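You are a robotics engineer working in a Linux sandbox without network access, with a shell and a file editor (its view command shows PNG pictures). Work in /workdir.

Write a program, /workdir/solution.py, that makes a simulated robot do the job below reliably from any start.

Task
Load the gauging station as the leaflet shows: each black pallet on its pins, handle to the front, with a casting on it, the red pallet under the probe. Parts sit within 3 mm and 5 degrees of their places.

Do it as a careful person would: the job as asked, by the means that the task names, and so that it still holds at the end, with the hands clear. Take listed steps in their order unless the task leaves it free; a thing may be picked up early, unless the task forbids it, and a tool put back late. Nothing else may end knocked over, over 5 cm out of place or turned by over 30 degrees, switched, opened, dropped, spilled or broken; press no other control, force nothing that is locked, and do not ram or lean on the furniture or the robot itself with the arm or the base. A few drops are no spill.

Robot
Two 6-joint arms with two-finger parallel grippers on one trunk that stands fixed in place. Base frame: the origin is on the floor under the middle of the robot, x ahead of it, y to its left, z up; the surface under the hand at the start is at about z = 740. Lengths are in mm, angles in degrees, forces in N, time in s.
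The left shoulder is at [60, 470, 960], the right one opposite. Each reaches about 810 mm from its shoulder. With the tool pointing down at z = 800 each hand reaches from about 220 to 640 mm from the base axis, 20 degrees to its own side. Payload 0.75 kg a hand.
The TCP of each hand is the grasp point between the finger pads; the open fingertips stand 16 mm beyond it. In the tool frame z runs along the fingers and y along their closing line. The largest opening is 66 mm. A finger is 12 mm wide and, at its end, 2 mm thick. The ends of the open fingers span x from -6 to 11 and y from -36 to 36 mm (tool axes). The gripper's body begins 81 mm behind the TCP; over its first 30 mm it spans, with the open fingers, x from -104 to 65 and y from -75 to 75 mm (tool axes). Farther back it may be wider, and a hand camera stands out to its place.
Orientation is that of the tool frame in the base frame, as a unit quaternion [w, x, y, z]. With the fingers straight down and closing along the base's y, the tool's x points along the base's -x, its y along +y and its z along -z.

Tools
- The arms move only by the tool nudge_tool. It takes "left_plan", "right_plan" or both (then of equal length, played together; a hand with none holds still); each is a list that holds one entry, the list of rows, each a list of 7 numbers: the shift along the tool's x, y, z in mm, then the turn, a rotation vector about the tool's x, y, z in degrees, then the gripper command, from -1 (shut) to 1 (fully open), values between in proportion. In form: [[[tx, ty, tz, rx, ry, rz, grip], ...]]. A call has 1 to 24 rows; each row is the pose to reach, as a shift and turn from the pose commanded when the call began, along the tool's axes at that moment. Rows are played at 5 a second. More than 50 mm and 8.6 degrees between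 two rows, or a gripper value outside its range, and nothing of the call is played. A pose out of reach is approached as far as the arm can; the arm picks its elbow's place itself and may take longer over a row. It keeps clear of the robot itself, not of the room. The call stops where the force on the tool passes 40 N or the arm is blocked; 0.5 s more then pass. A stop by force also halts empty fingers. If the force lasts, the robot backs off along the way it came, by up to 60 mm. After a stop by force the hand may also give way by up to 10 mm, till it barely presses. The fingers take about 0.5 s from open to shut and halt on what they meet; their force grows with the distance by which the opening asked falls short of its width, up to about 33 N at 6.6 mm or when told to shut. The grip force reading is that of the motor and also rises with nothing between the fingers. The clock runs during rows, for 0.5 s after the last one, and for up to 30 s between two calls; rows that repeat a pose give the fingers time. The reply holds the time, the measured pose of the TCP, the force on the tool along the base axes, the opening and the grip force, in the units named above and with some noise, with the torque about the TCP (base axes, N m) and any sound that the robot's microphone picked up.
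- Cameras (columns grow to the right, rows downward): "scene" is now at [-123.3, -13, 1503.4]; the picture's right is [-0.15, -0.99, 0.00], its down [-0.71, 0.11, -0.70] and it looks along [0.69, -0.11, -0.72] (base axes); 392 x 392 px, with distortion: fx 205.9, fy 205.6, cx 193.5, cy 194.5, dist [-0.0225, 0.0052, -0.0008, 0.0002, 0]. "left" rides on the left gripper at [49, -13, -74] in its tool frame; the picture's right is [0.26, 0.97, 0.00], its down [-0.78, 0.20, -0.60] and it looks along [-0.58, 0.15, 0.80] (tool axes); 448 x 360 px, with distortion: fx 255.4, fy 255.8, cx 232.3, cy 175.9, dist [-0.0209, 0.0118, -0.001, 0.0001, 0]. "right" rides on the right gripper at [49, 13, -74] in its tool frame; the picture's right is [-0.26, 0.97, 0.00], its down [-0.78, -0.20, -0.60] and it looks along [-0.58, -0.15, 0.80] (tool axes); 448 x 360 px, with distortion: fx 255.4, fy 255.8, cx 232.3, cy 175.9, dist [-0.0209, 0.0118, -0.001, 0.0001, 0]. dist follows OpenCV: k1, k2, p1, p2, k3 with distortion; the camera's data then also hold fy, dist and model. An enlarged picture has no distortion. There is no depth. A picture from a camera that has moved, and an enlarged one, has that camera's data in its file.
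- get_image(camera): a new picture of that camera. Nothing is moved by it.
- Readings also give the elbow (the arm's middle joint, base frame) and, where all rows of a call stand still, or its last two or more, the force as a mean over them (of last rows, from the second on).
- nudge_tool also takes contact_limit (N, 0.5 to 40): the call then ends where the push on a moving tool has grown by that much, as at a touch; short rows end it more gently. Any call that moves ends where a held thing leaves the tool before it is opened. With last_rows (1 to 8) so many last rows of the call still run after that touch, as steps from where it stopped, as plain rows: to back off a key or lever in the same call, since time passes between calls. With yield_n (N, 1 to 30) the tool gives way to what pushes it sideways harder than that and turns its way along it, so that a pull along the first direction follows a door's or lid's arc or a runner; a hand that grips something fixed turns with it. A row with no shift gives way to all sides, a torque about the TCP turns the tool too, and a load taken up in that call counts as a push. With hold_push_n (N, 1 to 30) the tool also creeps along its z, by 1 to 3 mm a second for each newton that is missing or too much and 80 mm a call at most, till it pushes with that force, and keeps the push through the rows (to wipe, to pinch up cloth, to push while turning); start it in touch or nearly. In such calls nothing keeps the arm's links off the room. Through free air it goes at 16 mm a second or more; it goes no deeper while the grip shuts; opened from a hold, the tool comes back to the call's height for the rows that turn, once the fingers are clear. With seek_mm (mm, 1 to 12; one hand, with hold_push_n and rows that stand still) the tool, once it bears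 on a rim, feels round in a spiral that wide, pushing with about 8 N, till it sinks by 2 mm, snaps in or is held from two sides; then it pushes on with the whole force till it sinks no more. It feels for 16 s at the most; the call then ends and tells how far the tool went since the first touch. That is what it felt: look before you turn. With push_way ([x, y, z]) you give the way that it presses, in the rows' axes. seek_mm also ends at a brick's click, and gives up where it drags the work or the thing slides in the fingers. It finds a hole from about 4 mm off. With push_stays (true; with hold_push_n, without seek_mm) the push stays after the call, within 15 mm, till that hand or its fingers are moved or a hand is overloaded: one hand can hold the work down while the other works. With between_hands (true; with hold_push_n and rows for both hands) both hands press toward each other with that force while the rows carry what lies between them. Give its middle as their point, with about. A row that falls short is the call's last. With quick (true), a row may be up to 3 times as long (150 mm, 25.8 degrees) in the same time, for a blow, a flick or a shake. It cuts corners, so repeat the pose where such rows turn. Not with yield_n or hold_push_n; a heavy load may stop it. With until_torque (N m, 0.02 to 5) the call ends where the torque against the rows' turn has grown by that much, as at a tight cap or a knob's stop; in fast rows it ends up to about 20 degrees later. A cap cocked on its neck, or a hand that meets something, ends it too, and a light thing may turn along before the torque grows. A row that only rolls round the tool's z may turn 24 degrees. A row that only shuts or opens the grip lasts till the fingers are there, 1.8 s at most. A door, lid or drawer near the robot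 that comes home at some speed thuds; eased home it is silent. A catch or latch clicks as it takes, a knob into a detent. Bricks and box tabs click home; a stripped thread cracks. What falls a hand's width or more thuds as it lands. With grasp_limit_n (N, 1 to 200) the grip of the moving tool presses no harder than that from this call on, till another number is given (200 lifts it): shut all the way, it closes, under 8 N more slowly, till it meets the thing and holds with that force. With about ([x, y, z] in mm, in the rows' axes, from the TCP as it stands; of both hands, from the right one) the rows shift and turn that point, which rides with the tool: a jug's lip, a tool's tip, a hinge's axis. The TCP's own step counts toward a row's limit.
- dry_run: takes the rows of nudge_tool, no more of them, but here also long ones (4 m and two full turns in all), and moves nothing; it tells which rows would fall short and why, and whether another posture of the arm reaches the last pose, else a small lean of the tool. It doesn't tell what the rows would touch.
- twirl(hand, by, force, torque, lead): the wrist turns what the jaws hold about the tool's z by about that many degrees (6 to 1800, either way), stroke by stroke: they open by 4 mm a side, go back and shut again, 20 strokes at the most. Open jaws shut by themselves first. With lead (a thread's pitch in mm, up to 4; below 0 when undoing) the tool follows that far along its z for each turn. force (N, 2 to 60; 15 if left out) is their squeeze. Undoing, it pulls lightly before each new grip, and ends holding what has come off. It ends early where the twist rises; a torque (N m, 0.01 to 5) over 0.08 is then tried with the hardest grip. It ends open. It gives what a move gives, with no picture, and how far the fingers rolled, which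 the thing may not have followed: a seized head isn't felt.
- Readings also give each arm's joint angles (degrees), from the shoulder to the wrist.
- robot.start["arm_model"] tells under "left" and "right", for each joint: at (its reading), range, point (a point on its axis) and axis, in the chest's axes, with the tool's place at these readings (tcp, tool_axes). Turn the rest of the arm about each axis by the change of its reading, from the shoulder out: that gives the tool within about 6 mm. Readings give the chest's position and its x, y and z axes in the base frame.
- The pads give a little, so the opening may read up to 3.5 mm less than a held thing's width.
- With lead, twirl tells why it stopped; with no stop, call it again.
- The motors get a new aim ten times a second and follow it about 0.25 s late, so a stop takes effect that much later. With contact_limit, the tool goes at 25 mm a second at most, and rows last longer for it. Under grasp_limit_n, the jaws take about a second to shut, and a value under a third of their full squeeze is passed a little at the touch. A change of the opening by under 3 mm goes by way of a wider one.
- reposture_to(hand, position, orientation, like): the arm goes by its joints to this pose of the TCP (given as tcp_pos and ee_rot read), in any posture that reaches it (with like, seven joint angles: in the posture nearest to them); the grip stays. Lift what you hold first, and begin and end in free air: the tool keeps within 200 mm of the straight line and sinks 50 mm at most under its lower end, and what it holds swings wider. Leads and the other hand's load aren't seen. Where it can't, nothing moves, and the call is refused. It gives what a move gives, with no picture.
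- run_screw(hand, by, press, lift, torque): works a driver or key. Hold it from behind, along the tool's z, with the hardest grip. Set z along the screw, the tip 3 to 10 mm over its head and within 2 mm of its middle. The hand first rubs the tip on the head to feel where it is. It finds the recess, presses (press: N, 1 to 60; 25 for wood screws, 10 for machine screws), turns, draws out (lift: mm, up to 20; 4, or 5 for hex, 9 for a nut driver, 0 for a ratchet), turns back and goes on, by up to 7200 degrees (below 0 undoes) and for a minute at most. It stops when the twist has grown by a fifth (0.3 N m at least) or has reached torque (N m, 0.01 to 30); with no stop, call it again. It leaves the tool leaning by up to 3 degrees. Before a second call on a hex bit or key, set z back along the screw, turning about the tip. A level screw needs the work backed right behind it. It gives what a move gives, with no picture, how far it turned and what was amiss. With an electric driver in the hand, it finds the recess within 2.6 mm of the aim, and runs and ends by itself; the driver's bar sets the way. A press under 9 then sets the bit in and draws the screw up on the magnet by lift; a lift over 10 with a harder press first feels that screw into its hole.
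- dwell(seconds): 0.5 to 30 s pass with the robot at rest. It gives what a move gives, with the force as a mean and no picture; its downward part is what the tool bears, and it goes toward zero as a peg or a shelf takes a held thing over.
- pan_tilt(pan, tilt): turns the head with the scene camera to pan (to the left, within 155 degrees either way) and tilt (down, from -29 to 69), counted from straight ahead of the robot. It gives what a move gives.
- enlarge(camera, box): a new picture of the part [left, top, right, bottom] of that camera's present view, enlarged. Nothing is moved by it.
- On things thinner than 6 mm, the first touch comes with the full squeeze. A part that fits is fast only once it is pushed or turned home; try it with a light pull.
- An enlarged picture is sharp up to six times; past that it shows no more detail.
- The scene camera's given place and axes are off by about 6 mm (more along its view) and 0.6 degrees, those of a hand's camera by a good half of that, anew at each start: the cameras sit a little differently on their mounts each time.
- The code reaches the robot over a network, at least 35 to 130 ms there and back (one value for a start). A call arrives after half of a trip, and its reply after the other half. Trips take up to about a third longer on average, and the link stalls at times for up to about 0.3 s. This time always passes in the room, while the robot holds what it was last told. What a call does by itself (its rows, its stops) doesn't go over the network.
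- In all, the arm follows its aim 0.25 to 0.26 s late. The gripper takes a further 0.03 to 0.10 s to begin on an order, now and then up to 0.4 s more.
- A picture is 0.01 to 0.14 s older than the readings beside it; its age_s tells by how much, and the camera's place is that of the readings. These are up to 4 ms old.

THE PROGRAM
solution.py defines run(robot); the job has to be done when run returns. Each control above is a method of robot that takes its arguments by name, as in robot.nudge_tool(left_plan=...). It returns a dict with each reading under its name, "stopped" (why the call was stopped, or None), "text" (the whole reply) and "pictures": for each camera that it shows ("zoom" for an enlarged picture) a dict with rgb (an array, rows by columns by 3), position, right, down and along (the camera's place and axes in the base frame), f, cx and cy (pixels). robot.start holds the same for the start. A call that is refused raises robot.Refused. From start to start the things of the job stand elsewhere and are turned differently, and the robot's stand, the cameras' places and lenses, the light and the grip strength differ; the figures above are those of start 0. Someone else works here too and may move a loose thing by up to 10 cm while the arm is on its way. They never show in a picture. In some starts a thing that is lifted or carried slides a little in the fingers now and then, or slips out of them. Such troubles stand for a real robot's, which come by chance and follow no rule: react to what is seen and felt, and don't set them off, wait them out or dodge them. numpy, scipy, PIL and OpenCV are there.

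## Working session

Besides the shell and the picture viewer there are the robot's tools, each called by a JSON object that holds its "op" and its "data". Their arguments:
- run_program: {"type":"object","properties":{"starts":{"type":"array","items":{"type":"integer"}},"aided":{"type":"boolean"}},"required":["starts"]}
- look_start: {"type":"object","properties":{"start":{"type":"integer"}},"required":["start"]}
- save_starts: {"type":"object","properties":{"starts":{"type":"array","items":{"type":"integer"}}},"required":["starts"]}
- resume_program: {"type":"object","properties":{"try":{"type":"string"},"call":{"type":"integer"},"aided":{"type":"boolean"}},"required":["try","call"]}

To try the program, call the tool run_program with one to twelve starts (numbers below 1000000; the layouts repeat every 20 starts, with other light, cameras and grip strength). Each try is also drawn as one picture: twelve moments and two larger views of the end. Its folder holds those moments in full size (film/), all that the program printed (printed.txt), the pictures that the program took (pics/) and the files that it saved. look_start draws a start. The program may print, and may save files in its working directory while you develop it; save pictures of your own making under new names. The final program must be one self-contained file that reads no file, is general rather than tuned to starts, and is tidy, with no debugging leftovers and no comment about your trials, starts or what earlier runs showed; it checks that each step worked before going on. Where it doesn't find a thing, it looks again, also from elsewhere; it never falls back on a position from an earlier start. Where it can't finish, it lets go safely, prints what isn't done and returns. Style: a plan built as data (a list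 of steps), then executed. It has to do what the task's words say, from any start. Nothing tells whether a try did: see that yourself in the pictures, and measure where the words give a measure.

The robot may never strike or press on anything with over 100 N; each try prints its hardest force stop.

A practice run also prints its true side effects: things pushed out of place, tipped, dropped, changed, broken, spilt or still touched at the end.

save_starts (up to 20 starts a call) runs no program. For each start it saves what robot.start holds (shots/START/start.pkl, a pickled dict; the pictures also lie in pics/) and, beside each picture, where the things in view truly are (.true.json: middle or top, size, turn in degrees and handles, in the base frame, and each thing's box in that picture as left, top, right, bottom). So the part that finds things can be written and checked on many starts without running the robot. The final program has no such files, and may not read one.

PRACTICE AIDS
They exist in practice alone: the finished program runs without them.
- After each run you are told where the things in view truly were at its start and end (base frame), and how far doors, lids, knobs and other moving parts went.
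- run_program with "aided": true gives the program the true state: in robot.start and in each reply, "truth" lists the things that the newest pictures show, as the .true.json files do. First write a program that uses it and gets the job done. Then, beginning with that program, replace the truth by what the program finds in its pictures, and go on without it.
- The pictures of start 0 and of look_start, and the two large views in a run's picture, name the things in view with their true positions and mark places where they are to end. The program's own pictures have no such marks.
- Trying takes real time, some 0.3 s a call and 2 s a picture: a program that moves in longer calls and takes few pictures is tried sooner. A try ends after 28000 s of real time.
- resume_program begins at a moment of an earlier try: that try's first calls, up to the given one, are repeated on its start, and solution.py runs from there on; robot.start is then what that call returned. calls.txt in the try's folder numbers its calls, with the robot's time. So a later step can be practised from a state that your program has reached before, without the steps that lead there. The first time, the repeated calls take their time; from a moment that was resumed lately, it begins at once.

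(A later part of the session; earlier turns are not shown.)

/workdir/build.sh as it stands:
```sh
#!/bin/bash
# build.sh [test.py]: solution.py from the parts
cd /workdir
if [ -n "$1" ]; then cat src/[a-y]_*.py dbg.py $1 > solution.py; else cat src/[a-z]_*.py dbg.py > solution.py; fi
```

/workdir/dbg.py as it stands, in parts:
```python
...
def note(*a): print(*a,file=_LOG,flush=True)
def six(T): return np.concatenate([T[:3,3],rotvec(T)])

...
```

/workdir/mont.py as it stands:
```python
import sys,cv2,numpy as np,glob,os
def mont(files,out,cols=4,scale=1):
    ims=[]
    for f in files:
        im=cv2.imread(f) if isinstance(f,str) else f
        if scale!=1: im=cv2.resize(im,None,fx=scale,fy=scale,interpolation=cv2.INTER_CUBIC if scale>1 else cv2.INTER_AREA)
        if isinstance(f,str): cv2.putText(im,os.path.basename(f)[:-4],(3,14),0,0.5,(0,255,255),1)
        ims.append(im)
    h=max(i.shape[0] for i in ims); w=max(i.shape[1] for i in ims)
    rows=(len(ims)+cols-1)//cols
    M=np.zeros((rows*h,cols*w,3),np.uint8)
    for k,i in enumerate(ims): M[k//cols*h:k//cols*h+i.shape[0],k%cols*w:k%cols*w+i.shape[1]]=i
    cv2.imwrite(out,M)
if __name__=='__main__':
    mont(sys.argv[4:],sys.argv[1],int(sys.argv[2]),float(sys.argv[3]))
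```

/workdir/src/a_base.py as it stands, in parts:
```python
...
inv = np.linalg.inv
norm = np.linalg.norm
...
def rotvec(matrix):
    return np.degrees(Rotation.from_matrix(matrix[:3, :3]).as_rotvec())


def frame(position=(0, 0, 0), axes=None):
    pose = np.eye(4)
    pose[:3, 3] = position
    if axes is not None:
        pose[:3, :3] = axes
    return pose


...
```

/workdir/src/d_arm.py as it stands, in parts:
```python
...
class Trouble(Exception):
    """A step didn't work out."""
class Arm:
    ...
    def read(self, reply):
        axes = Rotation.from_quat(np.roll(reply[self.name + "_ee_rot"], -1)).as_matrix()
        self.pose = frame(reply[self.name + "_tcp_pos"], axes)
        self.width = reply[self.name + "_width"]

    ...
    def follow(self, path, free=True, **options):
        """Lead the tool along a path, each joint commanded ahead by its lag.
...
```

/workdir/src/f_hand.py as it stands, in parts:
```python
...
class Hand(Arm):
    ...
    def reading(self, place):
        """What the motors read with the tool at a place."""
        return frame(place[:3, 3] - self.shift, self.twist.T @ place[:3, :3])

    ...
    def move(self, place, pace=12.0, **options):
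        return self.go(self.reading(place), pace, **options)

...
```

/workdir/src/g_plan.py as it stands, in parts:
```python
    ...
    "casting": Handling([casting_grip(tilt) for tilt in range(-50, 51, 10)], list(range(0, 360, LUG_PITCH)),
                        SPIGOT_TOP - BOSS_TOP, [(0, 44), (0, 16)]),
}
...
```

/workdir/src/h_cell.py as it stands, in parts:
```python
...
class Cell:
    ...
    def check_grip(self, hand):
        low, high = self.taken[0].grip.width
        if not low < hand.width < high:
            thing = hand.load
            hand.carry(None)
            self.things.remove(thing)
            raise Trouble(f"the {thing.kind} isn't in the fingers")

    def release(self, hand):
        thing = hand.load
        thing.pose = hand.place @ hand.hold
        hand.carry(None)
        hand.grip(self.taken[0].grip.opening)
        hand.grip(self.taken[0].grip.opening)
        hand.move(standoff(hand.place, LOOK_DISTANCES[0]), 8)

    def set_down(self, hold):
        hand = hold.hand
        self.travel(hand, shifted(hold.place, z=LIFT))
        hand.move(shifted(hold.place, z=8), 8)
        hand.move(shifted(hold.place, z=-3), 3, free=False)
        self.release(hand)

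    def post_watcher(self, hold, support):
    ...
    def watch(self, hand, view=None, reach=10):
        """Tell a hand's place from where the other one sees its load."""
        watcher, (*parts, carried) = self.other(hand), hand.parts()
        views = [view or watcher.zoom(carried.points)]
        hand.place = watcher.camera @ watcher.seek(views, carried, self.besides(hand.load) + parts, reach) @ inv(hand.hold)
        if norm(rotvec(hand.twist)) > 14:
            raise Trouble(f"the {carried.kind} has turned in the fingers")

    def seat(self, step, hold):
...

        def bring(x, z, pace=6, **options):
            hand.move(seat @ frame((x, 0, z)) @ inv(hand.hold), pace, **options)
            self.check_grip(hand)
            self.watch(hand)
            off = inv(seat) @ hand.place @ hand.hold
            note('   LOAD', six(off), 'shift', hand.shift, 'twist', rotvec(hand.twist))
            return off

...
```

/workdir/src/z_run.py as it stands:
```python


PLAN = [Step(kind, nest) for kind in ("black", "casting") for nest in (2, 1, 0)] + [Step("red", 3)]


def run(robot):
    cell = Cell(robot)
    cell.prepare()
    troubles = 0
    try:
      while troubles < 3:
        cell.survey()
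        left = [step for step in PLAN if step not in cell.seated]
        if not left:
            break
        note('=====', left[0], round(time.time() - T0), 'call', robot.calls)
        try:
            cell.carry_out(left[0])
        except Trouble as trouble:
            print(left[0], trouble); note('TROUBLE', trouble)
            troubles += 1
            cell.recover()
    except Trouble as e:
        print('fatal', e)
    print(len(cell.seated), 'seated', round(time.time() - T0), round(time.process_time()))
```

```bash
cd /workdir; grep -n "LOAD\|=====\|TROUBLE\|move \|FINAL" runs/037_start26/dbg.txt | head -48 | cut -c1-150; echo; grep -n "LOAD\|=====\|TROUBLE\|move \|FINAL" runs/037_start20/dbg.txt | head -45 | cut -c1-150
```

```text
4:===== a black pallet in the right nest 32 call 12
5:move black right 0.35 grip z [ 0.  0. -1.] at -69.0 [ 340.91 -313.  ]
25:===== a black pallet in the right nest 78 call 38
26:move black right 0.57 grip z [ 0.    0.5  -0.87] at -69.0 seat
47:   LOAD [-1.89  0.12 39.5  -0.01  0.42  0.14] shift [ 1.17 -1.03  1.99] twist [-1.6   1.16  1.7 ]
50:   LOAD [ 1.54  0.52 10.61  1.93 -0.88  0.68] shift [ 1.13 -2.61  0.02] twist [0.38 0.56 2.35]
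53:   LOAD [-0.37 -0.23 10.5  -0.33 -0.05  0.07] shift [ 0.97 -2.78  0.27] twist [0.16 0.77 2.31]
56:   LOAD [ 0.37 -0.05  1.59 -0.01 -0.27  0.13] shift [ 1.07 -2.98  0.45] twist [0.22 0.64 2.31]
59:   FINAL [ 0.09 -0.33 -0.2   0.19  0.08 -0.03]
71:===== a black pallet in the middle nest 191 call 84
72:move black left 0.93 grip z [-0.   -0.34 -0.94] at -69.0 seat
93:   LOAD [-1.19  1.34 37.38  0.24  0.46 -0.07] shift [0.16 2.85 3.95] twist [-2.19  1.01  2.41]
96:   LOAD [ 0.09  0.31 12.63 -0.04  0.04  0.39] shift [0.22 2.06 4.25] twist [-2.22  0.97  2.7 ]
99:   LOAD [ 0.43 -0.05  4.21  1.08  0.12  0.32] shift [0.22 2.27 4.56] twist [-0.77  1.23  2.86]
102:   LOAD [ 1.08 -1.46 15.45 -0.22 -0.44  0.09] shift [0.36 2.35 4.57] twist [-0.84  1.18  2.94]
105:   LOAD [-1.93  0.31  8.86  0.48  0.41 -0.08] shift [-0.11  1.69  5.19] twist [-0.71  1.32  3.07]
108:   LOAD [ 1.16 -0.47 11.38 -0.15 -0.21 -0.11] shift [0.29 2.24 4.58] twist [-0.7   1.2   3.03]
111:   LOAD [ 1.35 -0.91  5.47  0.63 -0.26  0.2 ] shift [0.42 2.25 5.01] twist [0.33 1.2  3.25]
114:   LOAD [ 0.07 -1.1  13.55 -0.07 -0.11 -0.04] shift [0.26 2.07 5.18] twist [0.38 1.35 3.34]
117:   LOAD [ 1.01 -0.65  5.16  0.15 -0.29  0.05] shift [0.39 2.18 5.31] twist [0.93 1.31 3.32]
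120:   LOAD [-0.62 -1.18 10.81 -0.08  0.08 -0.02] shift [0.49 1.88 5.47] twist [0.79 1.28 3.32]
123:   LOAD [-0.59  0.18  9.7   0.19 -0.   -0.03] shift [0.37 1.87 5.4 ] twist [0.98 1.27 3.3 ]
126:   LOAD [ 0.68 -0.53  4.98 -0.04 -0.11  0.18] shift [0.54 1.97 5.71] twist [1.22 1.33 3.48]
127:TROUBLE the black doesn't go in
139:===== a black pallet in the middle nest 306 call 151
140:move black left 0.93 grip z [-0.   -0.34 -0.94] at -69.0 seat
161:   LOAD [ 0.53 -0.44 45.24 -0.2  -0.22 -0.03] shift [0.16 2.3  5.42] twist [-2.21  1.46  2.72]
164:   LOAD [-0.66 -0.15 10.87 -0.04  0.22  0.29] shift [-0.2   1.31  6.41] twist [-2.3   1.66  3.18]
167:   LOAD [-0.   -0.03  0.66  0.21  0.   -0.02] shift [0.06 1.25 6.46] twist [-1.9   1.69  3.32]
170:   FINAL [-0.83 -0.21  0.47  1.34  0.8   0.73]
182:===== a black pallet in the left nest 371 call 193
183:move black left 0.98 grip z [ 0.  0. -1.] at -69.0 seat
204:   LOAD [-0.05  1.37 39.06  0.2   0.29  0.16] shift [-2.35  1.52  1.32] twist [-1.9   0.93  3.02]
207:   LOAD [-0.46  0.23  8.45  0.17  0.13  0.22] shift [-1.77  1.24  1.32] twist [-1.86  0.69  2.99]
210:   LOAD [-0.16  0.77 -0.37  0.02  0.    0.27] shift [-2.25  2.01  0.93] twist [-2.01  0.72  3.05]
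213:   FINAL [-0.02  0.56 -0.87 -0.19  0.18  0.26]
225:===== a casting in the right nest 446 call 235
226:move casting right 0.41 grip z [ 0.64  0.   -0.77] at -5.0 seat
247:   LOAD [ 0.26  0.19 44.86 -0.04  0.07  0.21] shift [ 5.17 13.36  2.9 ] twist [-0.31 -0.02  1.89]
250:   LOAD [ 2.16  0.05 22.19 -0.04 -1.01  0.05] shift [ 5.19 13.45  4.23] twist [ 0.25 -0.24  1.81]
253:   LOAD [ 3.13 -0.82 22.19 -0.15 -1.76 -0.17] shift [ 5.11 13.01  4.56] twist [ 1.18 -0.86  1.72]
256:   LOAD [ 1.54  0.29 21.64 -0.01 -3.2  -1.2 ] shift [ 4.32 12.88  3.94] twist [ 3.54 -2.5   0.52]
259:   LOAD [ 2.07  0.02 21.74  0.24 -2.34  0.64] shift [ 4.15 12.07  3.84] twist [ 5.19 -3.2   1.17]
262:   LOAD [ 2.52  0.06 21.85  0.12 -2.72  0.13] shift [ 3.86 11.3   4.11] twist [ 7.03 -4.29  1.35]
265:TROUBLE the casting has turned in the fingers
277:===== a casting in the right nest 564 call 293
278:move casting right 0.41 grip z [ 0.64  0.   -0.77] at -5.0 seat
299:   LOAD [ 0.52 -0.04 45.37 -0.12 -0.18  0.67] shift [ 3.86 12.68  2.19] twist [-0.9  -0.17  0.57]

4:===== a black pallet in the right nest 35 call 12
5:move black right 0.96 grip z [ 0.  0. -1.] at -69.0 seat
26:   LOAD [-0.2  -0.28 41.95 -0.5   0.22 -0.56] shift [1.76 9.36 1.13] twist [-2.37 -1.64 -0.03]
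29:   LOAD [-0.76  3.12 11.48  0.34 -0.02  0.37] shift [ 0.68 11.61  1.94] twist [-2.08 -1.65  0.24]
32:   LOAD [ 0.07 -0.82 11.09  0.29 -0.2   0.24] shift [0.71 9.75 1.04] twist [-1.89 -1.91  0.51]
35:   LOAD [ 0.5   0.33  4.83  0.08 -0.19 -0.05] shift [ 1.12 10.49  1.1 ] twist [-1.78 -1.89  0.47]
38:   LOAD [ 1.97 -0.37 15.36  0.17 -0.63  0.1 ] shift [1.53 9.05 0.1 ] twist [-1.85 -2.01  0.61]
41:   LOAD [-0.31  1.28 12.36  0.15  0.01 -0.21] shift [ 1.23 10.07  0.77] twist [-1.88 -1.85  0.31]
44:   LOAD [-1.17  0.91  9.12 -0.26  0.27  0.04] shift [ 1.25 11.57  1.66] twist [-2.04 -1.68  0.25]
47:   LOAD [-1.4  -1.46  8.04 -0.13  0.21  0.09] shift [ 0.89 10.74  1.2 ] twist [-1.91 -1.74  0.38]
50:   LOAD [ 0.02 -0.63 11.34  0.09 -0.07  0.09] shift [ 0.93 10.06  0.76] twist [-1.85 -1.86  0.28]
53:   LOAD [ 0.77  0.69  4.88  0.13 -0.16 -0.16] shift [ 0.8  10.65  1.28] twist [-1.74 -1.87  0.52]
56:   LOAD [ 0.35  0.11  9.28 -0.19  0.08 -0.27] shift [ 1.03 11.01  1.38] twist [-1.98 -1.71  0.41]
59:   LOAD [ 0.72  0.39  4.62  0.23 -0.41 -0.17] shift [ 1.09 10.7   1.02] twist [-1.88 -1.87  0.5 ]
60:TROUBLE the black doesn't go in
72:===== a black pallet in the right nest 174 call 79
73:move black right 0.96 grip z [ 0.  0. -1.] at -69.0 seat
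94:   LOAD [ 0.72  0.26 42.62  0.11  0.02 -0.04] shift [1.58 9.68 1.44] twist [-2.08 -1.84  0.16]
97:   LOAD [-0.87  1.39 11.03  0.23  0.    0.21] shift [ 0.88 10.22  0.92] twist [-1.86 -1.95  0.4 ]
100:   LOAD [ 0.34 -0.04 11.83  0.07  0.01 -0.28] shift [ 0.98 10.51  1.14] twist [-1.88 -1.93  0.24]
103:   LOAD [ 0.26 -0.14 -0.17 -0.04  0.01  0.12] shift [ 1.12 10.18  0.94] twist [-1.82 -1.94  0.48]
106:   FINAL [ 0.26  0.01 -0.65 -0.12  0.1   0.09]
118:===== a black pallet in the middle nest 259 call 123
119:move black left 0.35 grip z [ 0.  0. -1.] at -69.0 [340.   109.82]
139:===== a black pallet in the middle nest 301 call 151
140:move black right 0.66 grip z [-0.    0.5  -0.87] at -69.0 seat
161:   LOAD [-0.2   0.99 40.24 -0.34  0.07  0.06] shift [-3.23  8.22 -2.93] twist [-2.44 -1.41  0.45]
164:   LOAD [-2.3  -0.56  8.69 -1.14  0.57 -0.29] shift [-4.17  9.68 -1.74] twist [-3.25 -1.06  0.09]
167:   LOAD [-0.93  1.01 11.19 -1.3   0.71 -0.84] shift [-4.51 12.61  0.23] twist [-4.51 -0.36 -0.98]
170:   LOAD [-0.29 -0.65 10.84 -0.04 -0.03  0.21] shift [-4.54 11.93 -0.21] twist [-4.42 -0.25 -0.74]
173:   LOAD [ 0.29  0.14  5.07  1.2  -1.02  1.14] shift [-4.76  9.66 -2.3 ] twist [-3.58 -1.    0.14]
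176:   LOAD [ 2.51  0.53 13.13  1.42 -0.53  0.23] shift [-4.13  9.22 -2.78] twist [-2.37 -1.26  0.29]
179:   LOAD [ 0.62 -0.58 10.21 -1.32  0.36 -0.24] shift [-3.87  9.83 -1.84] twist [-3.6  -1.05 -0.06]
182:   LOAD [ 0.4  -0.    0.75  0.21 -0.09  0.29] shift [-4.38  9.23 -2.92] twist [-3.5  -1.27  0.42]
185:   FINAL [ 0.32 -0.41 -0.77 -0.7   0.02  0.49]
197:===== a black pallet in the left nest 394 call 203
198:move black left 0.45 grip z [ 0.    0.34 -0.94] at -69.0 [519.48 260.44]
218:===== a black pallet in the left nest 439 call 231
219:move black left 0.89 grip z [-0.   -0.5  -0.87] at -69.0 seat
240:   LOAD [ 0.17 -0.39 42.86 -0.24  0.1  -0.03] shift [0.05 0.17 1.92] twist [ 0.27 -1.86  0.37]
243:   LOAD [ 0.37 -0.76 10.37 -0.66 -0.16 -0.35] shift [-0.06  0.14  1.45] twist [-0.59 -1.8   0.3 ]
246:   LOAD [ 0.8  -0.71  4.58 -0.44 -0.25  0.02] shift [-0.24 -0.2   1.49] twist [-0.77 -1.88  0.41]
249:   LOAD [ 1.14 -0.15 15.62 -0.06 -0.39  0.02] shift [-0.19  0.04  1.43] twist [-0.65 -1.76  0.42]
252:   LOAD [ 0.32 -0.09  0.35 -0.05 -0.11 -0.09] shift [-0.03  0.13  1.69] twist [-0.62 -1.78  0.47]
255:   FINAL [ 0.31 -0.17 -0.33 -0.24  0.02 -0.04]
```

```bash
cd /workdir; python3 - <<'E'
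p='src/h_cell.py'; s=open(p).read()
old=s[s.index("        def bring(x, z, pace=6"):s.index("        self.release(hand)\n        thing.pose = seat")]
new='''        def offset():
            self.check_grip(hand)
            self.watch(hand)
            off = inv(seat) @ hand.place @ hand.hold
            note('   LOAD', six(off), 'shift', hand.shift, 'twist', rotvec(hand.twist))
            return off

        def bring(x, z, pace=6, **options):
            hand.move(seat @ frame((x, 0, z)) @ inv(hand.hold), pace, **options)
            return offset()

        def wiggle():
            angles = np.radians(np.arange(0, 720, 60))
            spots = [(1.5 * np.cos(angle), 1.5 * np.sin(angle), -3) for angle in angles] + [(0, 0, -3)]
            hand.follow([hand.reading(seat @ frame(spot) @ inv(hand.hold)) for spot in spots], free=False)
            return offset()

        for x, z in handling.approach:
            off = bring(x, z)
        for _ in range(14):
            if norm(off[:2, 3]) < 1.6 and norm(rotvec(off)) < 2 and off[2, 3] > handling.entry - 1:
                off = bring(0, -2, 3, free=False)
                if 2.5 < off[2, 3] < handling.entry + 1:
                    off = wiggle()
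                if off[2, 3] < 2.5 and norm(off[:2, 3]) < 2 and norm(rotvec(off)) < 3.5:
                    break
            off = bring(0, handling.approach[-1][1], 4)
        else:
            raise Trouble(f"the {step.kind} doesn't go in")
'''
s=s.replace(old,new)
open(p,'w').write(s)
p='src/g_plan.py'; s=open(p).read()
s=s.replace("[(0, 44), (0, 16)]","[(0, 44), (0, 17)]")
open(p,'w').write(s)
p='src/z_run.py'; s=open(p).read()
s=s.replace("troubles < 3","troubles < 4")
open(p,'w').write(s)
E
./build.sh
```

```text
(no output)
```

{"op": "run_program", "data": {"starts": [21,22,23,24,25,27]}}

```text
start 21: the program ran to its end; ended at 461 s after 208 calls; force stops 2, the hardest at 40 N; side effects: none; picture: runs/038_start21/film.png
truly, at the start (base frame, mm): small pallet middle [253.0, 131.0, 757.0], turned -163.0 degrees; small casting middle [268.0, -90.0, 754.0], turned -71.0 degrees; small pallet middle [423.0, 218.0, 757.0], turned 152.0 degrees; small casting middle [268.0, -185.0, 754.0], turned -54.0 degrees; small pallet middle [246.0, -444.0, 757.0], turned 1.0 degrees; small casting middle [276.0, -280.0, 754.0], turned -37.0 degrees; small master pallet middle [442.0, -527.0, 759.0], turned 63.0 degrees; casting tray middle [268.0, -185.0, 747.0], turned -88.0 degrees; leaflet middle [681.0, 62.0, 873.0], turned -81.0 degrees
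truly, at the end (base frame, mm): small pallet middle [436.0, -165.0, 819.0], turned -90.0 degrees; small casting middle [254.0, -80.0, 754.0], turned -75.0 degrees; small pallet middle [436.0, -65.0, 819.0], turned -90.0 degrees; small casting middle [248.0, -174.0, 754.0], turned -57.0 degrees; small pallet middle [353.0, -239.0, 781.0], turned -100.0 degrees; small casting middle [249.0, -270.0, 754.0], turned -41.0 degrees; small master pallet middle [442.0, -527.0, 759.0], turned 63.0 degrees
The right arm was stopped: out of reach
The right arm was stopped: out of reach
The right arm was stopped: stopped in row 1 (right hand): the force on the tool passed its limit at 40 N (the readings are from after the stop); the commanded pose is now the measured one
The right arm was stopped: stopped in row 1 (right hand): the force on the tool passed its limit at 40 N (the readings are from after the stop); the commanded pose is now the measured one
a black pallet in the right nest the black isn't in the fingers
The right arm was stopped: stopped in row 14 (right hand): the held thing left the tool; the commanded pose is now the measured one
a black pallet in the right nest the black isn't in the fingers
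The right arm was stopped: stopped in row 13 (right hand): the held thing left the tool; the commanded pose is now the measured one
a black pallet in the right nest the black isn't in the fingers
a black pallet in the left nest no loose black is to be seen
2 seated 381 84

start 22: the program ran to its end; ended at 312 s after 138 calls; force stops 0; side effects: pl pallet is still touched; pl pallet does not stay where it was left; picture: runs/038_start22/film.png
truly, at the start (base frame, mm): small pallet middle [321.0, 175.0, 757.0], turned 176.0 degrees; small casting middle [325.0, -50.0, 754.0], turned -148.0 degrees; small pallet middle [510.0, 210.0, 757.0], turned 176.0 degrees; small casting middle [329.0, -160.0, 754.0], turned -52.0 degrees; small pallet middle [360.0, -468.0, 757.0], turned 29.0 degrees; small casting middle [340.0, -254.0, 754.0], turned -35.0 degrees; small master pallet middle [607.0, -471.0, 759.0], turned 80.0 degrees; casting tray middle [329.0, -160.0, 747.0], turned -86.0 degrees
truly, at the end (base frame, mm): small pallet middle [341.0, 124.0, 771.0], turned -100.0 degrees; small casting middle [325.0, -50.0, 754.0], turned -148.0 degrees; small pallet middle [510.0, 210.0, 757.0], turned 176.0 degrees; small casting middle [329.0, -160.0, 754.0], turned -52.0 degrees; small pallet middle [474.0, -180.0, 824.0], turned -101.0 degrees; small casting middle [340.0, -254.0, 754.0], turned -35.0 degrees; small master pallet middle [607.0, -471.0, 759.0], turned 80.0 degrees; casting tray middle [329.0, -160.0, 747.0], turned -86.0 degrees
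The right arm was stopped: stopped in row 12 (right hand): the held thing left the tool; the commanded pose is now the measured one
a black pallet in the right nest the black isn't in the fingers
The right arm was stopped: stopped in row 6 (right hand): the held thing left the tool; the commanded pose is now the measured one
a black pallet in the right nest the black isn't in the fingers
a black pallet in the right nest the right hand doesn't see the black
The right arm was stopped: stopped in row 9 (right hand): the arm was blocked; the commanded pose is now the measured one
The right arm was stopped: stopped in row 6 (right hand): the arm was blocked; the commanded pose is now the measured one
a black pallet in the right nest the right hand didn't get to its place
The right arm was stopped: stopped in row 9 (right hand): the arm was blocked; the commanded pose is now the measured one
The right arm was stopped: stopped in row 6 (right hand): the arm was blocked; the commanded pose is now the measured one
fatal the right hand didn't get to its place
0 seated 272 56

start 23: the program ran to its end; ended at 222 s after 98 calls; force stops 0; side effects: none; picture: runs/038_start23/film.png
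truly, at the start (base frame, mm): small pallet middle [250.0, 403.0, 757.0], turned -175.0 degrees; small casting middle [294.0, 145.0, 754.0], turned -81.0 degrees; small pallet middle [412.0, 429.0, 757.0], turned 179.0 degrees; small casting middle [277.0, 52.0, 754.0], turned -64.0 degrees; small pallet middle [255.0, -198.0, 757.0], turned 10.0 degrees; small casting middle [256.0, -52.0, 754.0], turned -89.0 degrees; small master pallet middle [410.0, -321.0, 759.0], turned -67.0 degrees; casting tray middle [277.0, 52.0, 747.0], turned -98.0 degrees
truly, at the end (base frame, mm): small pallet middle [436.0, 35.0, 819.0], turned -90.0 degrees; small casting middle [294.0, 145.0, 754.0], turned -81.0 degrees; small pallet middle [409.0, 419.0, 757.0], turned -89.0 degrees; small casting middle [277.0, 52.0, 754.0], turned -64.0 degrees; small pallet middle [229.0, -276.0, 757.0], turned 7.0 degrees; small casting middle [256.0, -52.0, 754.0], turned -89.0 degrees; small master pallet middle [410.0, -321.0, 759.0], turned -67.0 degrees; leaflet middle [703.0, 219.0, 873.0], turned -92.0 degrees; casting tray middle [277.0, 52.0, 747.0], turned -98.0 degrees
a black pallet in the right nest the right hand doesn't see the black
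a black pallet in the middle nest the right hand doesn't see the station
The left arm was stopped: stopped in row 24 (left hand): the held thing left the tool; the commanded pose is now the measured one
fatal the black isn't in the fingers
1 seated 194 37

start 24: the program ran to its end; ended at 1112 s after 512 calls; force stops 0; side effects: none; picture: runs/038_start24/film.png
truly, at the start (base frame, mm): small pallet middle [273.0, 176.0, 757.0], turned 177.0 degrees; small casting middle [255.0, -106.0, 754.0], turned -66.0 degrees; small pallet middle [402.0, 198.0, 757.0], turned 175.0 degrees; small casting middle [263.0, -201.0, 754.0], turned -49.0 degrees; small pallet middle [321.0, -493.0, 757.0], turned -6.0 degrees; small casting middle [279.0, -295.0, 754.0], turned -32.0 degrees; small master pallet middle [521.0, -512.0, 759.0], turned -127.0 degrees; casting tray middle [263.0, -201.0, 747.0], turned -83.0 degrees
truly, at the end (base frame, mm): small pallet middle [436.0, -65.0, 819.0], turned -90.0 degrees; small casting middle [460.0, 35.0, 834.0], turned -91.0 degrees; small pallet middle [436.0, 35.0, 819.0], turned -90.0 degrees; small casting middle [460.0, -66.0, 834.0], turned 150.0 degrees; small pallet middle [436.0, -165.0, 819.0], turned -90.0 degrees; small casting middle [461.0, -165.0, 834.0], turned -31.0 degrees; small master pallet middle [521.0, -512.0, 759.0], turned -128.0 degrees
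a black pallet in the right nest the right hand doesn't see the black
the red pallet under the probe the left hand doesn't see the red
the red pallet under the probe the left hand doesn't see the red
the red pallet under the probe the left hand doesn't see the station
6 seated 877 112

start 25: the program ran to its end; ended at 505 s after 195 calls; force stops 0; side effects: none; picture: runs/038_start25/film.png
truly, at the start (base frame, mm): small pallet middle [283.0, 367.0, 757.0], turned -178.0 degrees; small casting middle [284.0, 151.0, 754.0], turned -77.0 degrees; small pallet middle [493.0, 352.0, 757.0], turned 175.0 degrees; small casting middle [289.0, 52.0, 754.0], turned 7.0 degrees; small pallet middle [320.0, -332.0, 757.0], turned 19.0 degrees; small casting middle [262.0, -55.0, 754.0], turned -117.0 degrees; small master pallet middle [497.0, -340.0, 759.0], turned -92.0 degrees; casting tray middle [273.0, 57.0, 747.0], turned -94.0 degrees; leaflet middle [696.0, 154.0, 873.0], turned -84.0 degrees
truly, at the end (base frame, mm): small pallet middle [283.0, 367.0, 757.0], turned -178.0 degrees; small casting middle [284.0, 151.0, 754.0], turned -77.0 degrees; small pallet middle [528.0, 416.0, 757.0], turned 173.0 degrees; small casting middle [289.0, 52.0, 754.0], turned 7.0 degrees; small pallet middle [436.0, -15.0, 819.0], turned -91.0 degrees; small casting middle [262.0, -55.0, 754.0], turned -117.0 degrees; small master pallet middle [497.0, -340.0, 759.0], turned -92.0 degrees
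a black pallet in the middle nest the right hand doesn't see the station
a black pallet in the middle nest the right hand doesn't see the station
a black pallet in the middle nest the right hand doesn't see the station
a black pallet in the middle nest the left hand doesn't see the black
1 seated 447 80

start 27: the program ran to its end; ended at 1009 s after 446 calls; force stops 0; side effects: none; picture: runs/038_start27/film.png
truly, at the start (base frame, mm): small pallet middle [249.0, 173.0, 757.0], turned -171.0 degrees; small casting middle [275.0, -26.0, 754.0], turned -68.0 degrees; small pallet middle [438.0, 296.0, 757.0], turned 159.0 degrees; small casting middle [279.0, -121.0, 754.0], turned -51.0 degrees; small pallet middle [281.0, -370.0, 757.0], turned -2.0 degrees; small casting middle [292.0, -215.0, 754.0], turned -34.0 degrees; small master pallet middle [450.0, -431.0, 759.0], turned -113.0 degrees; casting tray middle [279.0, -121.0, 747.0], turned -85.0 degrees
truly, at the end (base frame, mm): small pallet middle [436.0, -15.0, 819.0], turned -90.0 degrees; small casting middle [460.0, 84.0, 834.0], turned -31.0 degrees; small pallet middle [436.0, 85.0, 819.0], turned -90.0 degrees; small casting middle [461.0, -15.0, 834.0], turned 30.0 degrees; small pallet middle [436.0, -115.0, 819.0], turned -90.0 degrees; small casting middle [461.0, -114.0, 834.0], turned -30.0 degrees; small master pallet middle [452.0, -430.0, 759.0], turned -114.0 degrees
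a black pallet in the right nest the right hand doesn't see the black
a black pallet in the middle nest the right hand doesn't see the station
the red pallet under the probe the left hand doesn't see the red
the red pallet under the probe the left hand doesn't see the red
6 seated 746 91
```

```bash
cd /workdir; grep -v "^check\|^   off" runs/038_start21/dbg.txt | cut -c1-170 | head -70
```

```text
left calibrate 0.9838709677419355 [ 1.3  -0.78 -0.92 -0.06 -0.01  0.02]
right calibrate 1.0 [-2.29  1.35  4.46 -0.06  0.06 -0.19]
1 survey 
===== a black pallet in the right nest 27 call 12
move black right 0.51 grip z [ 0.29  0.17 -0.94] at -73.0 seat
2 right black 0.93/148
   corr right q [-22.7  -0.7 140.7  13.3  57.3 145.6] shift [ 2.64 -3.89  1.79] twist [-0.24  2.79 -4.01]
3 right black 0.93/138
   corr right q [-21.    7.7 145.7  17.7  42.1 136.5] shift [ 2.06 -3.35  1.62] twist [-0.03  2.56 -4.15]
   at grip [-2.03 -0.85 15.64 -0.04 -0.39 -0.01]
   width 10.1
TROUBLE the black isn't in the fingers
4 survey 
===== a black pallet in the right nest 74 call 36
move black right 0.44 grip z [ 0.  0. -1.] at 0.0 seat
5 right black 0.88/122
   corr right q [ 25.  -13.7 146.7  -0.   47.2  22.8] shift [-0.82 -7.69 -0.05] twist [-0.6   0.43 -4.49]
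6 right black 0.90/122
   corr right q [ 26.5  -2.4 149.8   0.8  31.9  18.8] shift [-0.55 -7.89 -0.18] twist [-0.85  0.46 -4.63]
   at grip [-0.21  0.65 -0.76  0.25  0.13 -0.2 ]
   width 16.4
TROUBLE the black isn't in the fingers
7 survey 
===== a black pallet in the right nest 133 call 63
move black left 0.34 grip z [ 0.   -0.17 -0.98] at -69.0 [300.29 100.14]
8 left black 0.95/163
   corr left q [-52.5  13.9 115.  -11.5  55.6 117. ] shift [ 4.04 -3.67 -1.26] twist [ 1.89 -0.49 -0.71]
9 left black 0.91/133
   corr left q [-52.6  18.2 120.2 -15.4  44.9 120.8] shift [ 2.71 -3.65 -1.28] twist [ 1.67 -0.2  -0.95]
   at grip [ 0.52  0.66  0.52 -0.03 -0.13  0.07]
   width 57.6
10 survey 
===== a black pallet in the right nest 192 call 92
move black right 0.73 grip z [-0.   -0.17 -0.98] at -69.0 seat
11 right black 0.96/131
   corr right q [ 70.3  45.2  63.2 -10.6  71.8 -97.4] shift [  4.74 -10.48  -2.95] twist [-0.64  0.14 -4.5 ]
12 right black 0.96/119
   corr right q [  70.5   48.4   63.9  -10.4   65.1 -100.3] shift [  5.17 -10.69  -2.67] twist [-0.73  0.33 -4.46]
   at grip [ 0.    2.5  -1.31  0.28 -0.09  0.22]
   width 57.6
TROUBLE the black isn't in the fingers
13 survey 
===== a black pallet in the right nest 231 call 119
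move black right 0.63 grip z [-0.   -0.17 -0.98] at 0.0 seat
14 right black 0.93/141
   corr right q [  74.6   41.3   65.7  -10.6   70.8 -101.5] shift [  7.71 -18.52  -8.65] twist [ 4.1   0.16 -2.29]
15 right black 0.98/121
   corr right q [  75.8   51.8   54.9  -11.6   74.7 -103.1] shift [  7.24 -15.25  -6.77] twist [ 4.21 -0.13 -2.34]
   at grip [ 0.18  1.08  2.81  0.01 -0.13  0.07]
   width 16.5
16 left station 0.91/210
   corr left q [-37.6  23.9 103.8 -94.   39.7 -35.5] shift [ -8.67 -11.86  -3.47] twist [ 1.34  0.96 -2.15]
17 left black 0.88/99
18 left station 0.90/275
   corr left q [-37.6  23.9 103.8 -94.   39.7 -35.5] shift [ -8.85 -11.59  -3.72] twist [ 1.23  0.86 -2.11]
19 left black 0.75/88
20 left black 0.74/106
   LOAD [-0.64  0.63 40.11  0.38  0.46  0.29] shift [  1.4  -10.58  -3.14] twist [-0.54 -0.44 -4.64]
21 left black 0.71/102
   LOAD [-0.56 -0.47  9.94 -0.22  0.38 -0.3 ] shift [  1.47 -10.15  -2.46] twist [-0.58 -0.29 -4.93]
22 left black 0.72/100
   LOAD [ 0.64 -0.62 -0.18 -0.23 -0.34  0.38] shift [  1.5  -10.79  -2.69] twist [-0.63 -0.76 -4.27]
23 left black 0.77/128
   FINAL [ 0.68 -0.32 -1.15 -0.03  0.11  0.05]
24 survey 
===== a black pallet in the middle nest 311 call 162
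move black left 0.5 grip z [-0.   -0.34 -0.94] at -69.0 seat
25 left black 0.95/122
   corr left q [-29.2  42.7  66.5  -0.5  90.7  -1.3] shift [ 1.99 -3.55  0.7 ] twist [ 3.24 -0.76  0.08]
26 left black 0.92/94
```

View /workdir/runs/038_start21/film.png

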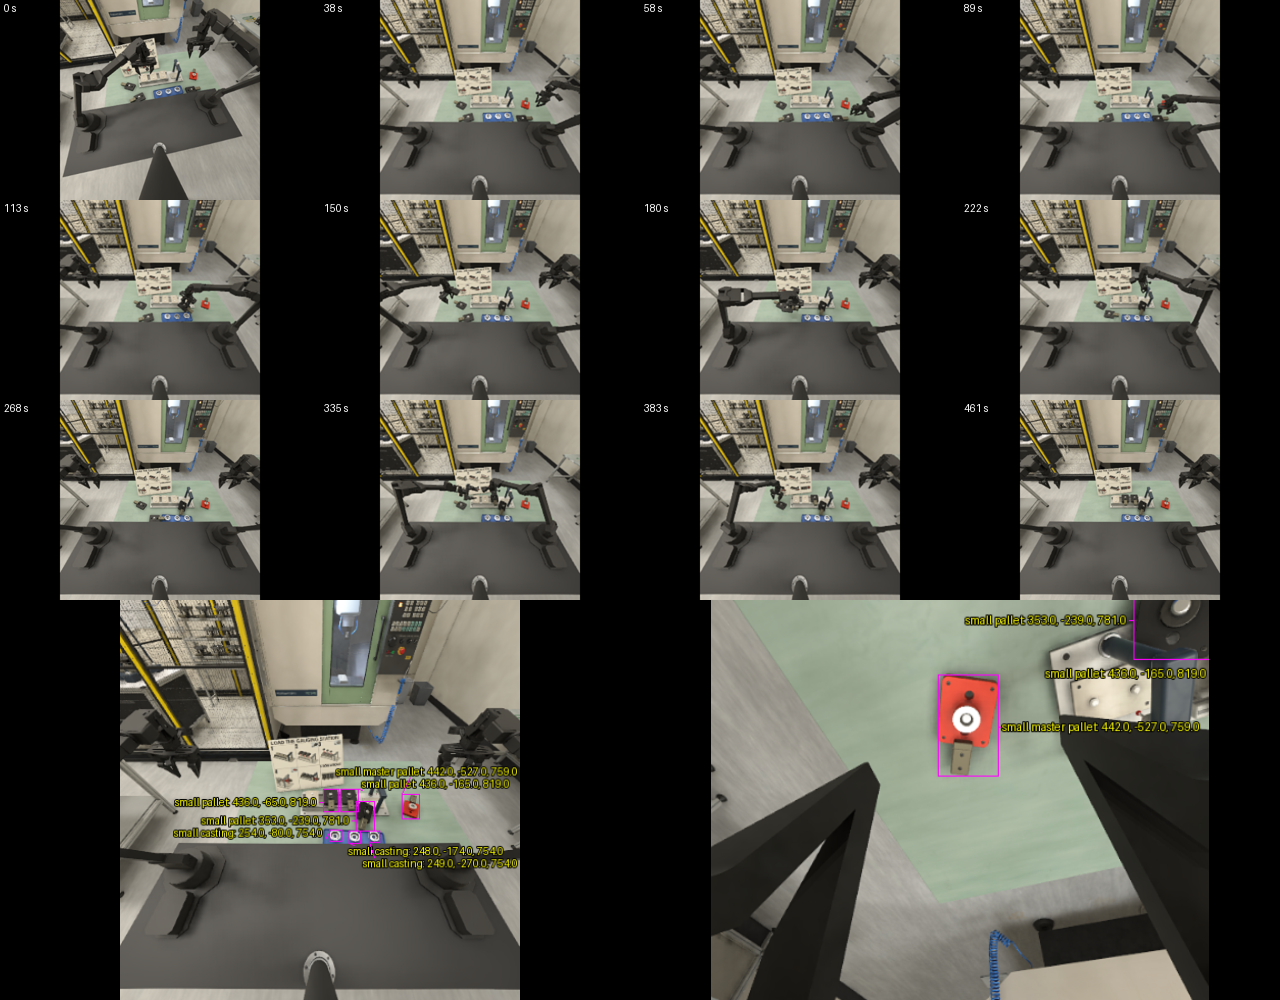

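```bash
cd /workdir; for s in 22 23; do echo "#### $s"; grep -v "^check\|^   off\|calibrate" runs/038_start$s/dbg.txt | cut -c1-150 | head -60; done; grep -n "" runs/038_start22/calls.txt | sed -n '14,30p'
```

```text
#### 22
1 survey 
===== a black pallet in the right nest 40 call 12
move black right 0.97 grip z [ 0.  0. -1.] at -69.0 seat
2 right black 0.91/107
   corr right q [ -7.6   7.8 122.9   0.2  50.  -36.3] shift [-1.43 -8.1   0.73] twist [-3.02  0.56  6.72]
3 right black 0.96/99
   corr right q [ -8.2  14.9 125.6   5.   39.4 -34. ] shift [-1.91 -6.48  0.18] twist [-2.72  0.38  7.14]
   at grip [ 0.41 -0.07 -0.52 -0.12 -0.08  0.01]
   width 57.5
TROUBLE the black isn't in the fingers
4 survey 
===== a black pallet in the right nest 82 call 36
move black right 0.97 grip z [ 0.  0. -1.] at -69.0 seat
5 right black 0.90/102
   corr right q [ -3.    9.1 120.8   0.3  50.5 -32.6] shift [-0.99 -8.43  0.07] twist [-3.01  0.49  6.66]
6 right black 0.96/98
   corr right q [ -3.3  15.9 123.7   4.9  39.9 -29.6] shift [-1.98 -6.63  0.09] twist [-2.82  0.2   7.1 ]
   at grip [ 0.82 -0.36 -0.11 -0.16 -0.17  0.18]
   width 57.6
7 left station 0.77/126
   corr left q [ -34.3   50.3   55.   -62.7   54.2 -145.9] shift [ 5.81 -3.31  8.44] twist [-2.22 -0.18  4.7 ]
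8 left black 0.79/129
9 left station 0.87/210
   corr left q [ -34.3   50.3   55.   -62.7   54.2 -145.9] shift [ 5.58 -3.28  8.27] twist [-2.21 -0.25  4.72]
10 left black 0.78/124
11 left black 0.78/123
   LOAD [ 0.13 -0.31 42.29  0.09 -0.13  0.01] shift [-0.73 -7.   -0.86] twist [-3.16 -0.94  4.99]
TROUBLE the black isn't in the fingers
12 survey 
===== a black pallet in the right nest 156 call 75
move black left 0.4 grip z [ 0.  0. -1.] at -69.0 [348.38  67.23]
13 left black 0.94/149
   corr left q [-45.   13.3 113.7  -0.3  52.7 138.7] shift [ -3.16 -17.41   1.11] twist [-4.52 -0.89  2.54]
14 left black 0.96/116
   corr left q [-44.2  21.1 115.4   3.6  47.5 139.6] shift [ -3.28 -17.41  -0.26] twist [-4.2  -0.94  2.69]
   at grip [ 0.87  0.64  0.69  0.03 -0.04  0.16]
   width 57.8
15 survey 
===== a black pallet in the right nest 212 call 103
move black right 0.99 grip z [ 0.    0.34 -0.94] at -69.0 seat
16 right black 0.95/168
   corr right q [ 64.4  36.9  78.2  11.4  48.5 -31.7] shift [-2.47 -8.82 -3.34] twist [-1.9  -4.02  5.56]
17 right black 0.26/37
TROUBLE the right hand doesn't see the black
18 survey 
===== a black pallet in the right nest 244 call 122
move black right 0.55 grip z [ 0.    0.5  -0.87] at -69.0 seat
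19 right black 0.96/152
   corr right q [ 65.7  41.8  71.   11.7  38.4 -21.4] shift [-5.49 -7.94 -3.91] twist [-2.07 -4.74  4.83]
20 right black 0.93/132
   corr right q [ 65.1  50.5  64.3  15.9  36.1 -18.7] shift [-6.19 -7.49 -4.66] twist [-2.03 -4.69  4.79]
   at grip [ 1.34  0.32  2.34  0.09 -0.24 -0.14]
   width 57.6
TROUBLE the right hand didn't get to its place
#### 23
1 survey 
===== a black pallet in the right nest 26 call 12
move black right 0.49 grip z [ 0.    0.34 -0.94] at -69.0 seat
2 right black 0.94/158
   corr right q [  40.5   16.6  112.6   11.    69.4 -154.7] shift [ 4.7  -0.01 -4.92] twist [-2.94 -3.76  6.34]
3 right black 0.13/19
TROUBLE the right hand doesn't see the black
4 survey 
===== a black pallet in the right nest 66 call 31
move black left 0.95 grip z [-0.   -0.17 -0.98] at -69.0 seat
5 left black 0.97/111
   corr left q [ -4.   -7.1 142.5  -2.1  54.8  -7.6] shift [-0.18  4.62  0.28] twist [ 1.61  0.19 -4.41]
6 left black 0.96/92
   corr left q [ -3.3   2.6 146.4  -5.6  40.8  -8. ] shift [-0.81  2.78  0.59] twist [ 1.47  0.13 -4.76]
   at grip [ 0.77  0.24  0.38 -0.1  -0.08 -0.04]
   width 57.5
7 right station 0.82/128
   corr right q [  32.7   24.6   71.4   29.2   64.  -136.2] shift [-3.85  7.51 -8.85] twist [-4.97 -4.59  2.73]
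8 right black 0.92/149
9 right station 0.95/280
   corr right q [  32.7   24.6   71.4   29.2   64.  -136.2] shift [-2.9   7.09 -7.5 ] twist [-5.06 -4.45  2.84]
10 right black 0.96/156
11 right black 0.96/156
   LOAD [-0.32 -1.1  43.26 -0.06  0.02 -0.09] shift [-0.61  0.14 -1.51] twist [ 1.63 -1.21 -2.86]
12 right black 0.85/138
   LOAD [-1.48  0.59  9.06  0.37 -0.21 -0.47] shift [-0.88 -0.3  -1.34] twist [ 1.74 -1.42 -3.15]
13 right black 0.91/147
   LOAD [-0.12 -0.5   0.69 -0.36 -0.   -0.36] shift [-1.1   0.05 -1.43] twist [ 1.41 -1.16 -3.13]
14 right black 0.90/159
   FINAL [-0.11 -0.57 -0.2  -0.37  0.14 -0.4 ]
15 survey 
===== a black pallet in the middle nest 134 call 74
move black left 1.0 grip z [ 0.  0. -1.] at -69.0 seat
16 left black 0.93/115
   corr left q [  0.9  11.4 116.4  -0.3  52.1   1.9] shift [-1.52  1.74  0.56] twist [ 2.32  0.25 -3.99]
17 left black 0.92/98
   corr left q [  1.9  18.9 119.   -3.4  42.1   1.4] shift [-1.5   1.15 -0.07] twist [ 1.46  0.47 -4.55]
   at grip [-0.44  1.14  0.45  0.2  -0.27  0.14]
   width 57.8
18 right station 0.60/68
TROUBLE the right hand doesn't see the station
14:14 31.8 s get_image
15:15 35.6 s nudge_tool
16:16 35.8 s get_image
17:17 37.3 s nudge_tool
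18:18 39.5 s nudge_tool
19:19 41.8 s nudge_tool
20:20 43.3 s nudge_tool
21:21 44.5 s nudge_tool
22:22 47.6 s nudge_tool
23:23 51.4 s nudge_tool
24:24 52.6 s nudge_tool
25:25 53.5 s reposture_to
26:26 54.9 s nudge_tool
27:27 58.0 s nudge_tool
28:28 62.7 s nudge_tool
29:29 64.5 s nudge_tool
30:30 65.5 s reposture_to
```

```bash
cd /workdir; for s in 23 24 25 27; do echo "#### $s"; grep -v "^check\|^   off\|calibrate" runs/038_start$s/dbg.txt | grep -B4 "TROUBLE" | cut -c1-150; done
```

```text
#### 23
move black right 0.49 grip z [ 0.    0.34 -0.94] at -69.0 seat
2 right black 0.94/158
   corr right q [  40.5   16.6  112.6   11.    69.4 -154.7] shift [ 4.7  -0.01 -4.92] twist [-2.94 -3.76  6.34]
3 right black 0.13/19
TROUBLE the right hand doesn't see the black
--
   corr left q [  1.9  18.9 119.   -3.4  42.1   1.4] shift [-1.5   1.15 -0.07] twist [ 1.46  0.47 -4.55]
   at grip [-0.44  1.14  0.45  0.2  -0.27  0.14]
   width 57.8
18 right station 0.60/68
TROUBLE the right hand doesn't see the station
#### 24
move black right 0.8 grip z [ 0.  0. -1.] at -69.0 seat
2 right black 0.95/124
   corr right q [-11.3  -1.9 136.    0.   46.6  -6. ] shift [-1.62 15.25 -0.36] twist [-0.47 -1.28  2.57]
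3 right black 0.07/5
TROUBLE the right hand doesn't see the black
--
   width 62.4
103 left station 0.60/68
   corr left q [ -74.2   48.5   51.    29.5   41.8 -113.6] shift [ 9.69 17.77 13.73] twist [1.35 7.89 4.66]
104 left red 0.00/0
TROUBLE the left hand doesn't see the red
--
   width 62.4
108 left station 0.61/60
   corr left q [ -74.1   49.3   50.3   29.6   41.7 -113.9] shift [15.59 23.96 29.45] twist [ 1.93 10.82  2.84]
109 left red 0.00/0
TROUBLE the left hand doesn't see the red
--
   corr right q [  3.4  24.  114.7 -21.8  30.8 151. ] shift [-2.69 17.87 -0.43] twist [-0.26 -0.47  3.  ]
   at grip [-0.42  0.56  0.43  0.01 -0.14 -0.02]
   width 62.1
113 left station 0.53/76
TROUBLE the left hand doesn't see the station
#### 25
   corr left q [-9.  30.9 97.  -1.1 50.5 -2. ] shift [ 5.4  -1.05  0.7 ] twist [0.51 2.14 1.61]
   at grip [ 0.63 -0.51 -0.52 -0.08 -0.15  0.06]
   width 57.6
16 right station 0.58/85
TROUBLE the right hand doesn't see the station
--
   corr left q [-9.1 31.2 96.4 -1.3 51.  -0.9] shift [ 4.46 -1.36  0.74] twist [0.95 1.85 1.79]
   at grip [ 0.57  0.53 -0.14  0.05  0.07  0.16]
   width 57.4
20 right station 0.56/69
TROUBLE the right hand doesn't see the station
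--
   corr left q [-9.2 31.9 95.3 -1.4 51.1 -0.9] shift [ 4.24 -0.26  4.99] twist [0.66 0.93 1.75]
   at grip [-0.21 -1.34 -0.6  -0.27  0.02 -0.22]
   width 57.9
24 right station 0.58/86
TROUBLE the right hand doesn't see the station
--
move black left 0.99 grip z [ 0.  0. -1.] at -69.0 seat
26 left black 0.93/125
   corr left q [-9.7 28.1 90.1 -0.1 61.9 -4. ] shift [ 4.38 -1.07  1.33] twist [1.18 1.42 2.  ]
27 left black 0.22/24
TROUBLE the left hand doesn't see the black
#### 27
move black right 0.64 grip z [ 0.  0. -1.] at 0.0 seat
2 right black 0.95/136
   corr right q [ 29.5  -3.9 136.6  -0.   47.5  31.3] shift [-1.35  4.83  1.27] twist [-0.1  -1.69  3.43]
3 right black 0.12/17
TROUBLE the right hand doesn't see the black
--
   corr left q [-43.6  19.3 120.3 -20.9  53.7 143.4] shift [ 1.44  8.91 -1.37] twist [1.73 0.19 0.72]
   at grip [ 0.03  1.13 -0.79  0.2   0.16  0.09]
   width 57.7
27 right station 0.51/54
TROUBLE the right hand doesn't see the station
--
   width 61.8
86 left station 0.99/95
   corr left q [-74.5  54.1  49.7  46.7  39.9 141.1] shift [1.59 2.34 5.53] twist [-1.52  0.23  1.66]
87 left red 1.00/13
TROUBLE the left hand doesn't see the red
--
   width 62.2
91 left station 0.99/94
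   corr left q [-74.5  54.   49.7  46.1  39.7 141.7] shift [1.43 2.49 5.38] twist [-1.53  0.17  1.66]
92 left red 1.00/13
TROUBLE the left hand doesn't see the red
```

```bash
cd /workdir; python3 mont.py view/m.png 3 0.66 runs/038_start23/d018.jpg runs/038_start25/d016.jpg runs/038_start27/d027.jpg runs/038_start24/d103.jpg runs/038_start24/d113.jpg runs/038_start27/d087.jpg
```

```text
(no output)
```

View /workdir/view/m.png

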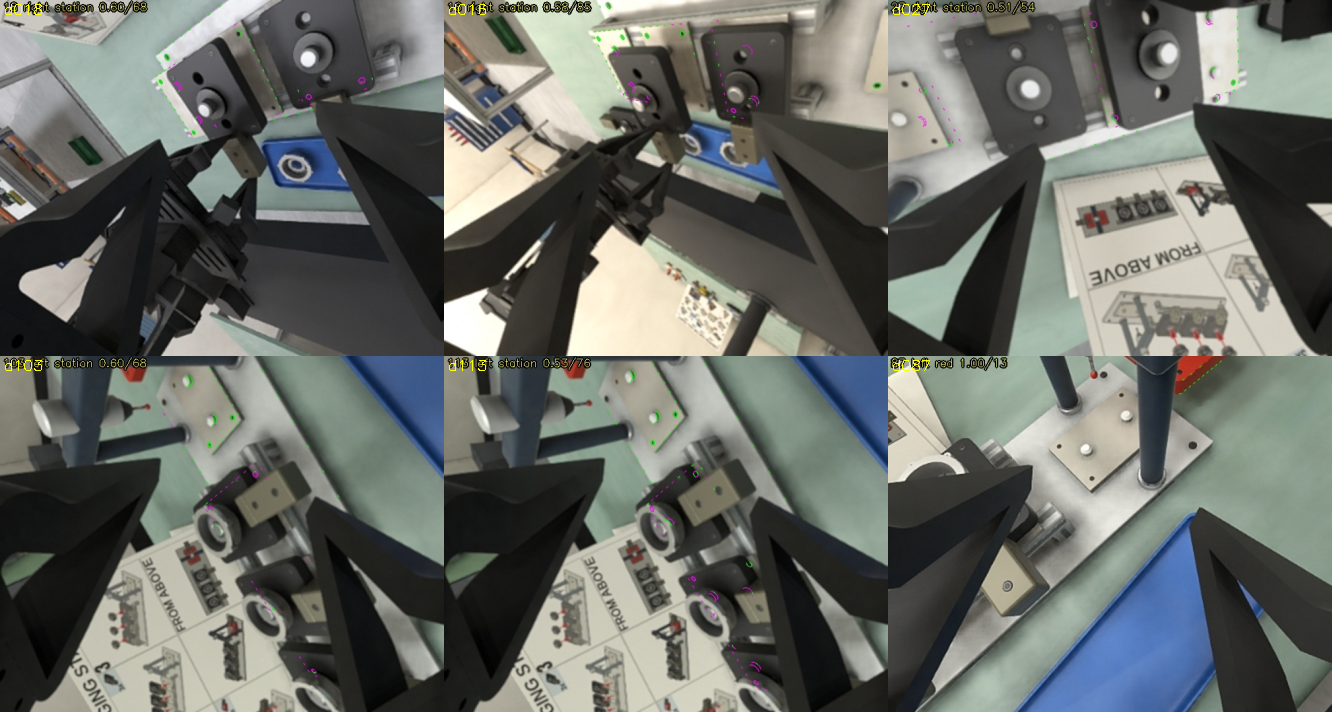

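```bash
cd /workdir; ls runs/038_start22/film; tail -22 runs/038_start22/calls.txt | tr '\n' ';'; python3 mont.py view/m.png 3 0.66 runs/038_start22/d019.jpg runs/038_start22/d020.jpg $(ls runs/038_start22/film/* | tail -4)
```

```text
00_0s.png
01_13s.png
02_43s.png
03_65s.png
04_85s.png
05_106s.png
06_140s.png
07_173s.png
08_206s.png
09_242s.png
10_271s.png
11_312s.png
117 271.1 s pan_tilt;118 271.2 s get_image;119 271.4 s enlarge;120 271.8 s enlarge;121 271.9 s enlarge;122 272.0 s enlarge;123 283.5 s nudge_tool;124 288.7 s nudge_tool;125 288.8 s get_image;126 292.7 s nudge_tool;127 292.8 s get_image;128 294.1 s nudge_tool;129 296.4 s nudge_tool;130 298.4 s nudge_tool;131 299.9 s nudge_tool;132 301.1 s nudge_tool;133 303.5 s nudge_tool;134 305.6 s nudge_tool;135 306.8 s nudge_tool;136 307.7 s reposture_to;137 310.0 s nudge_tool;138 311.7 s nudge_tool;
```

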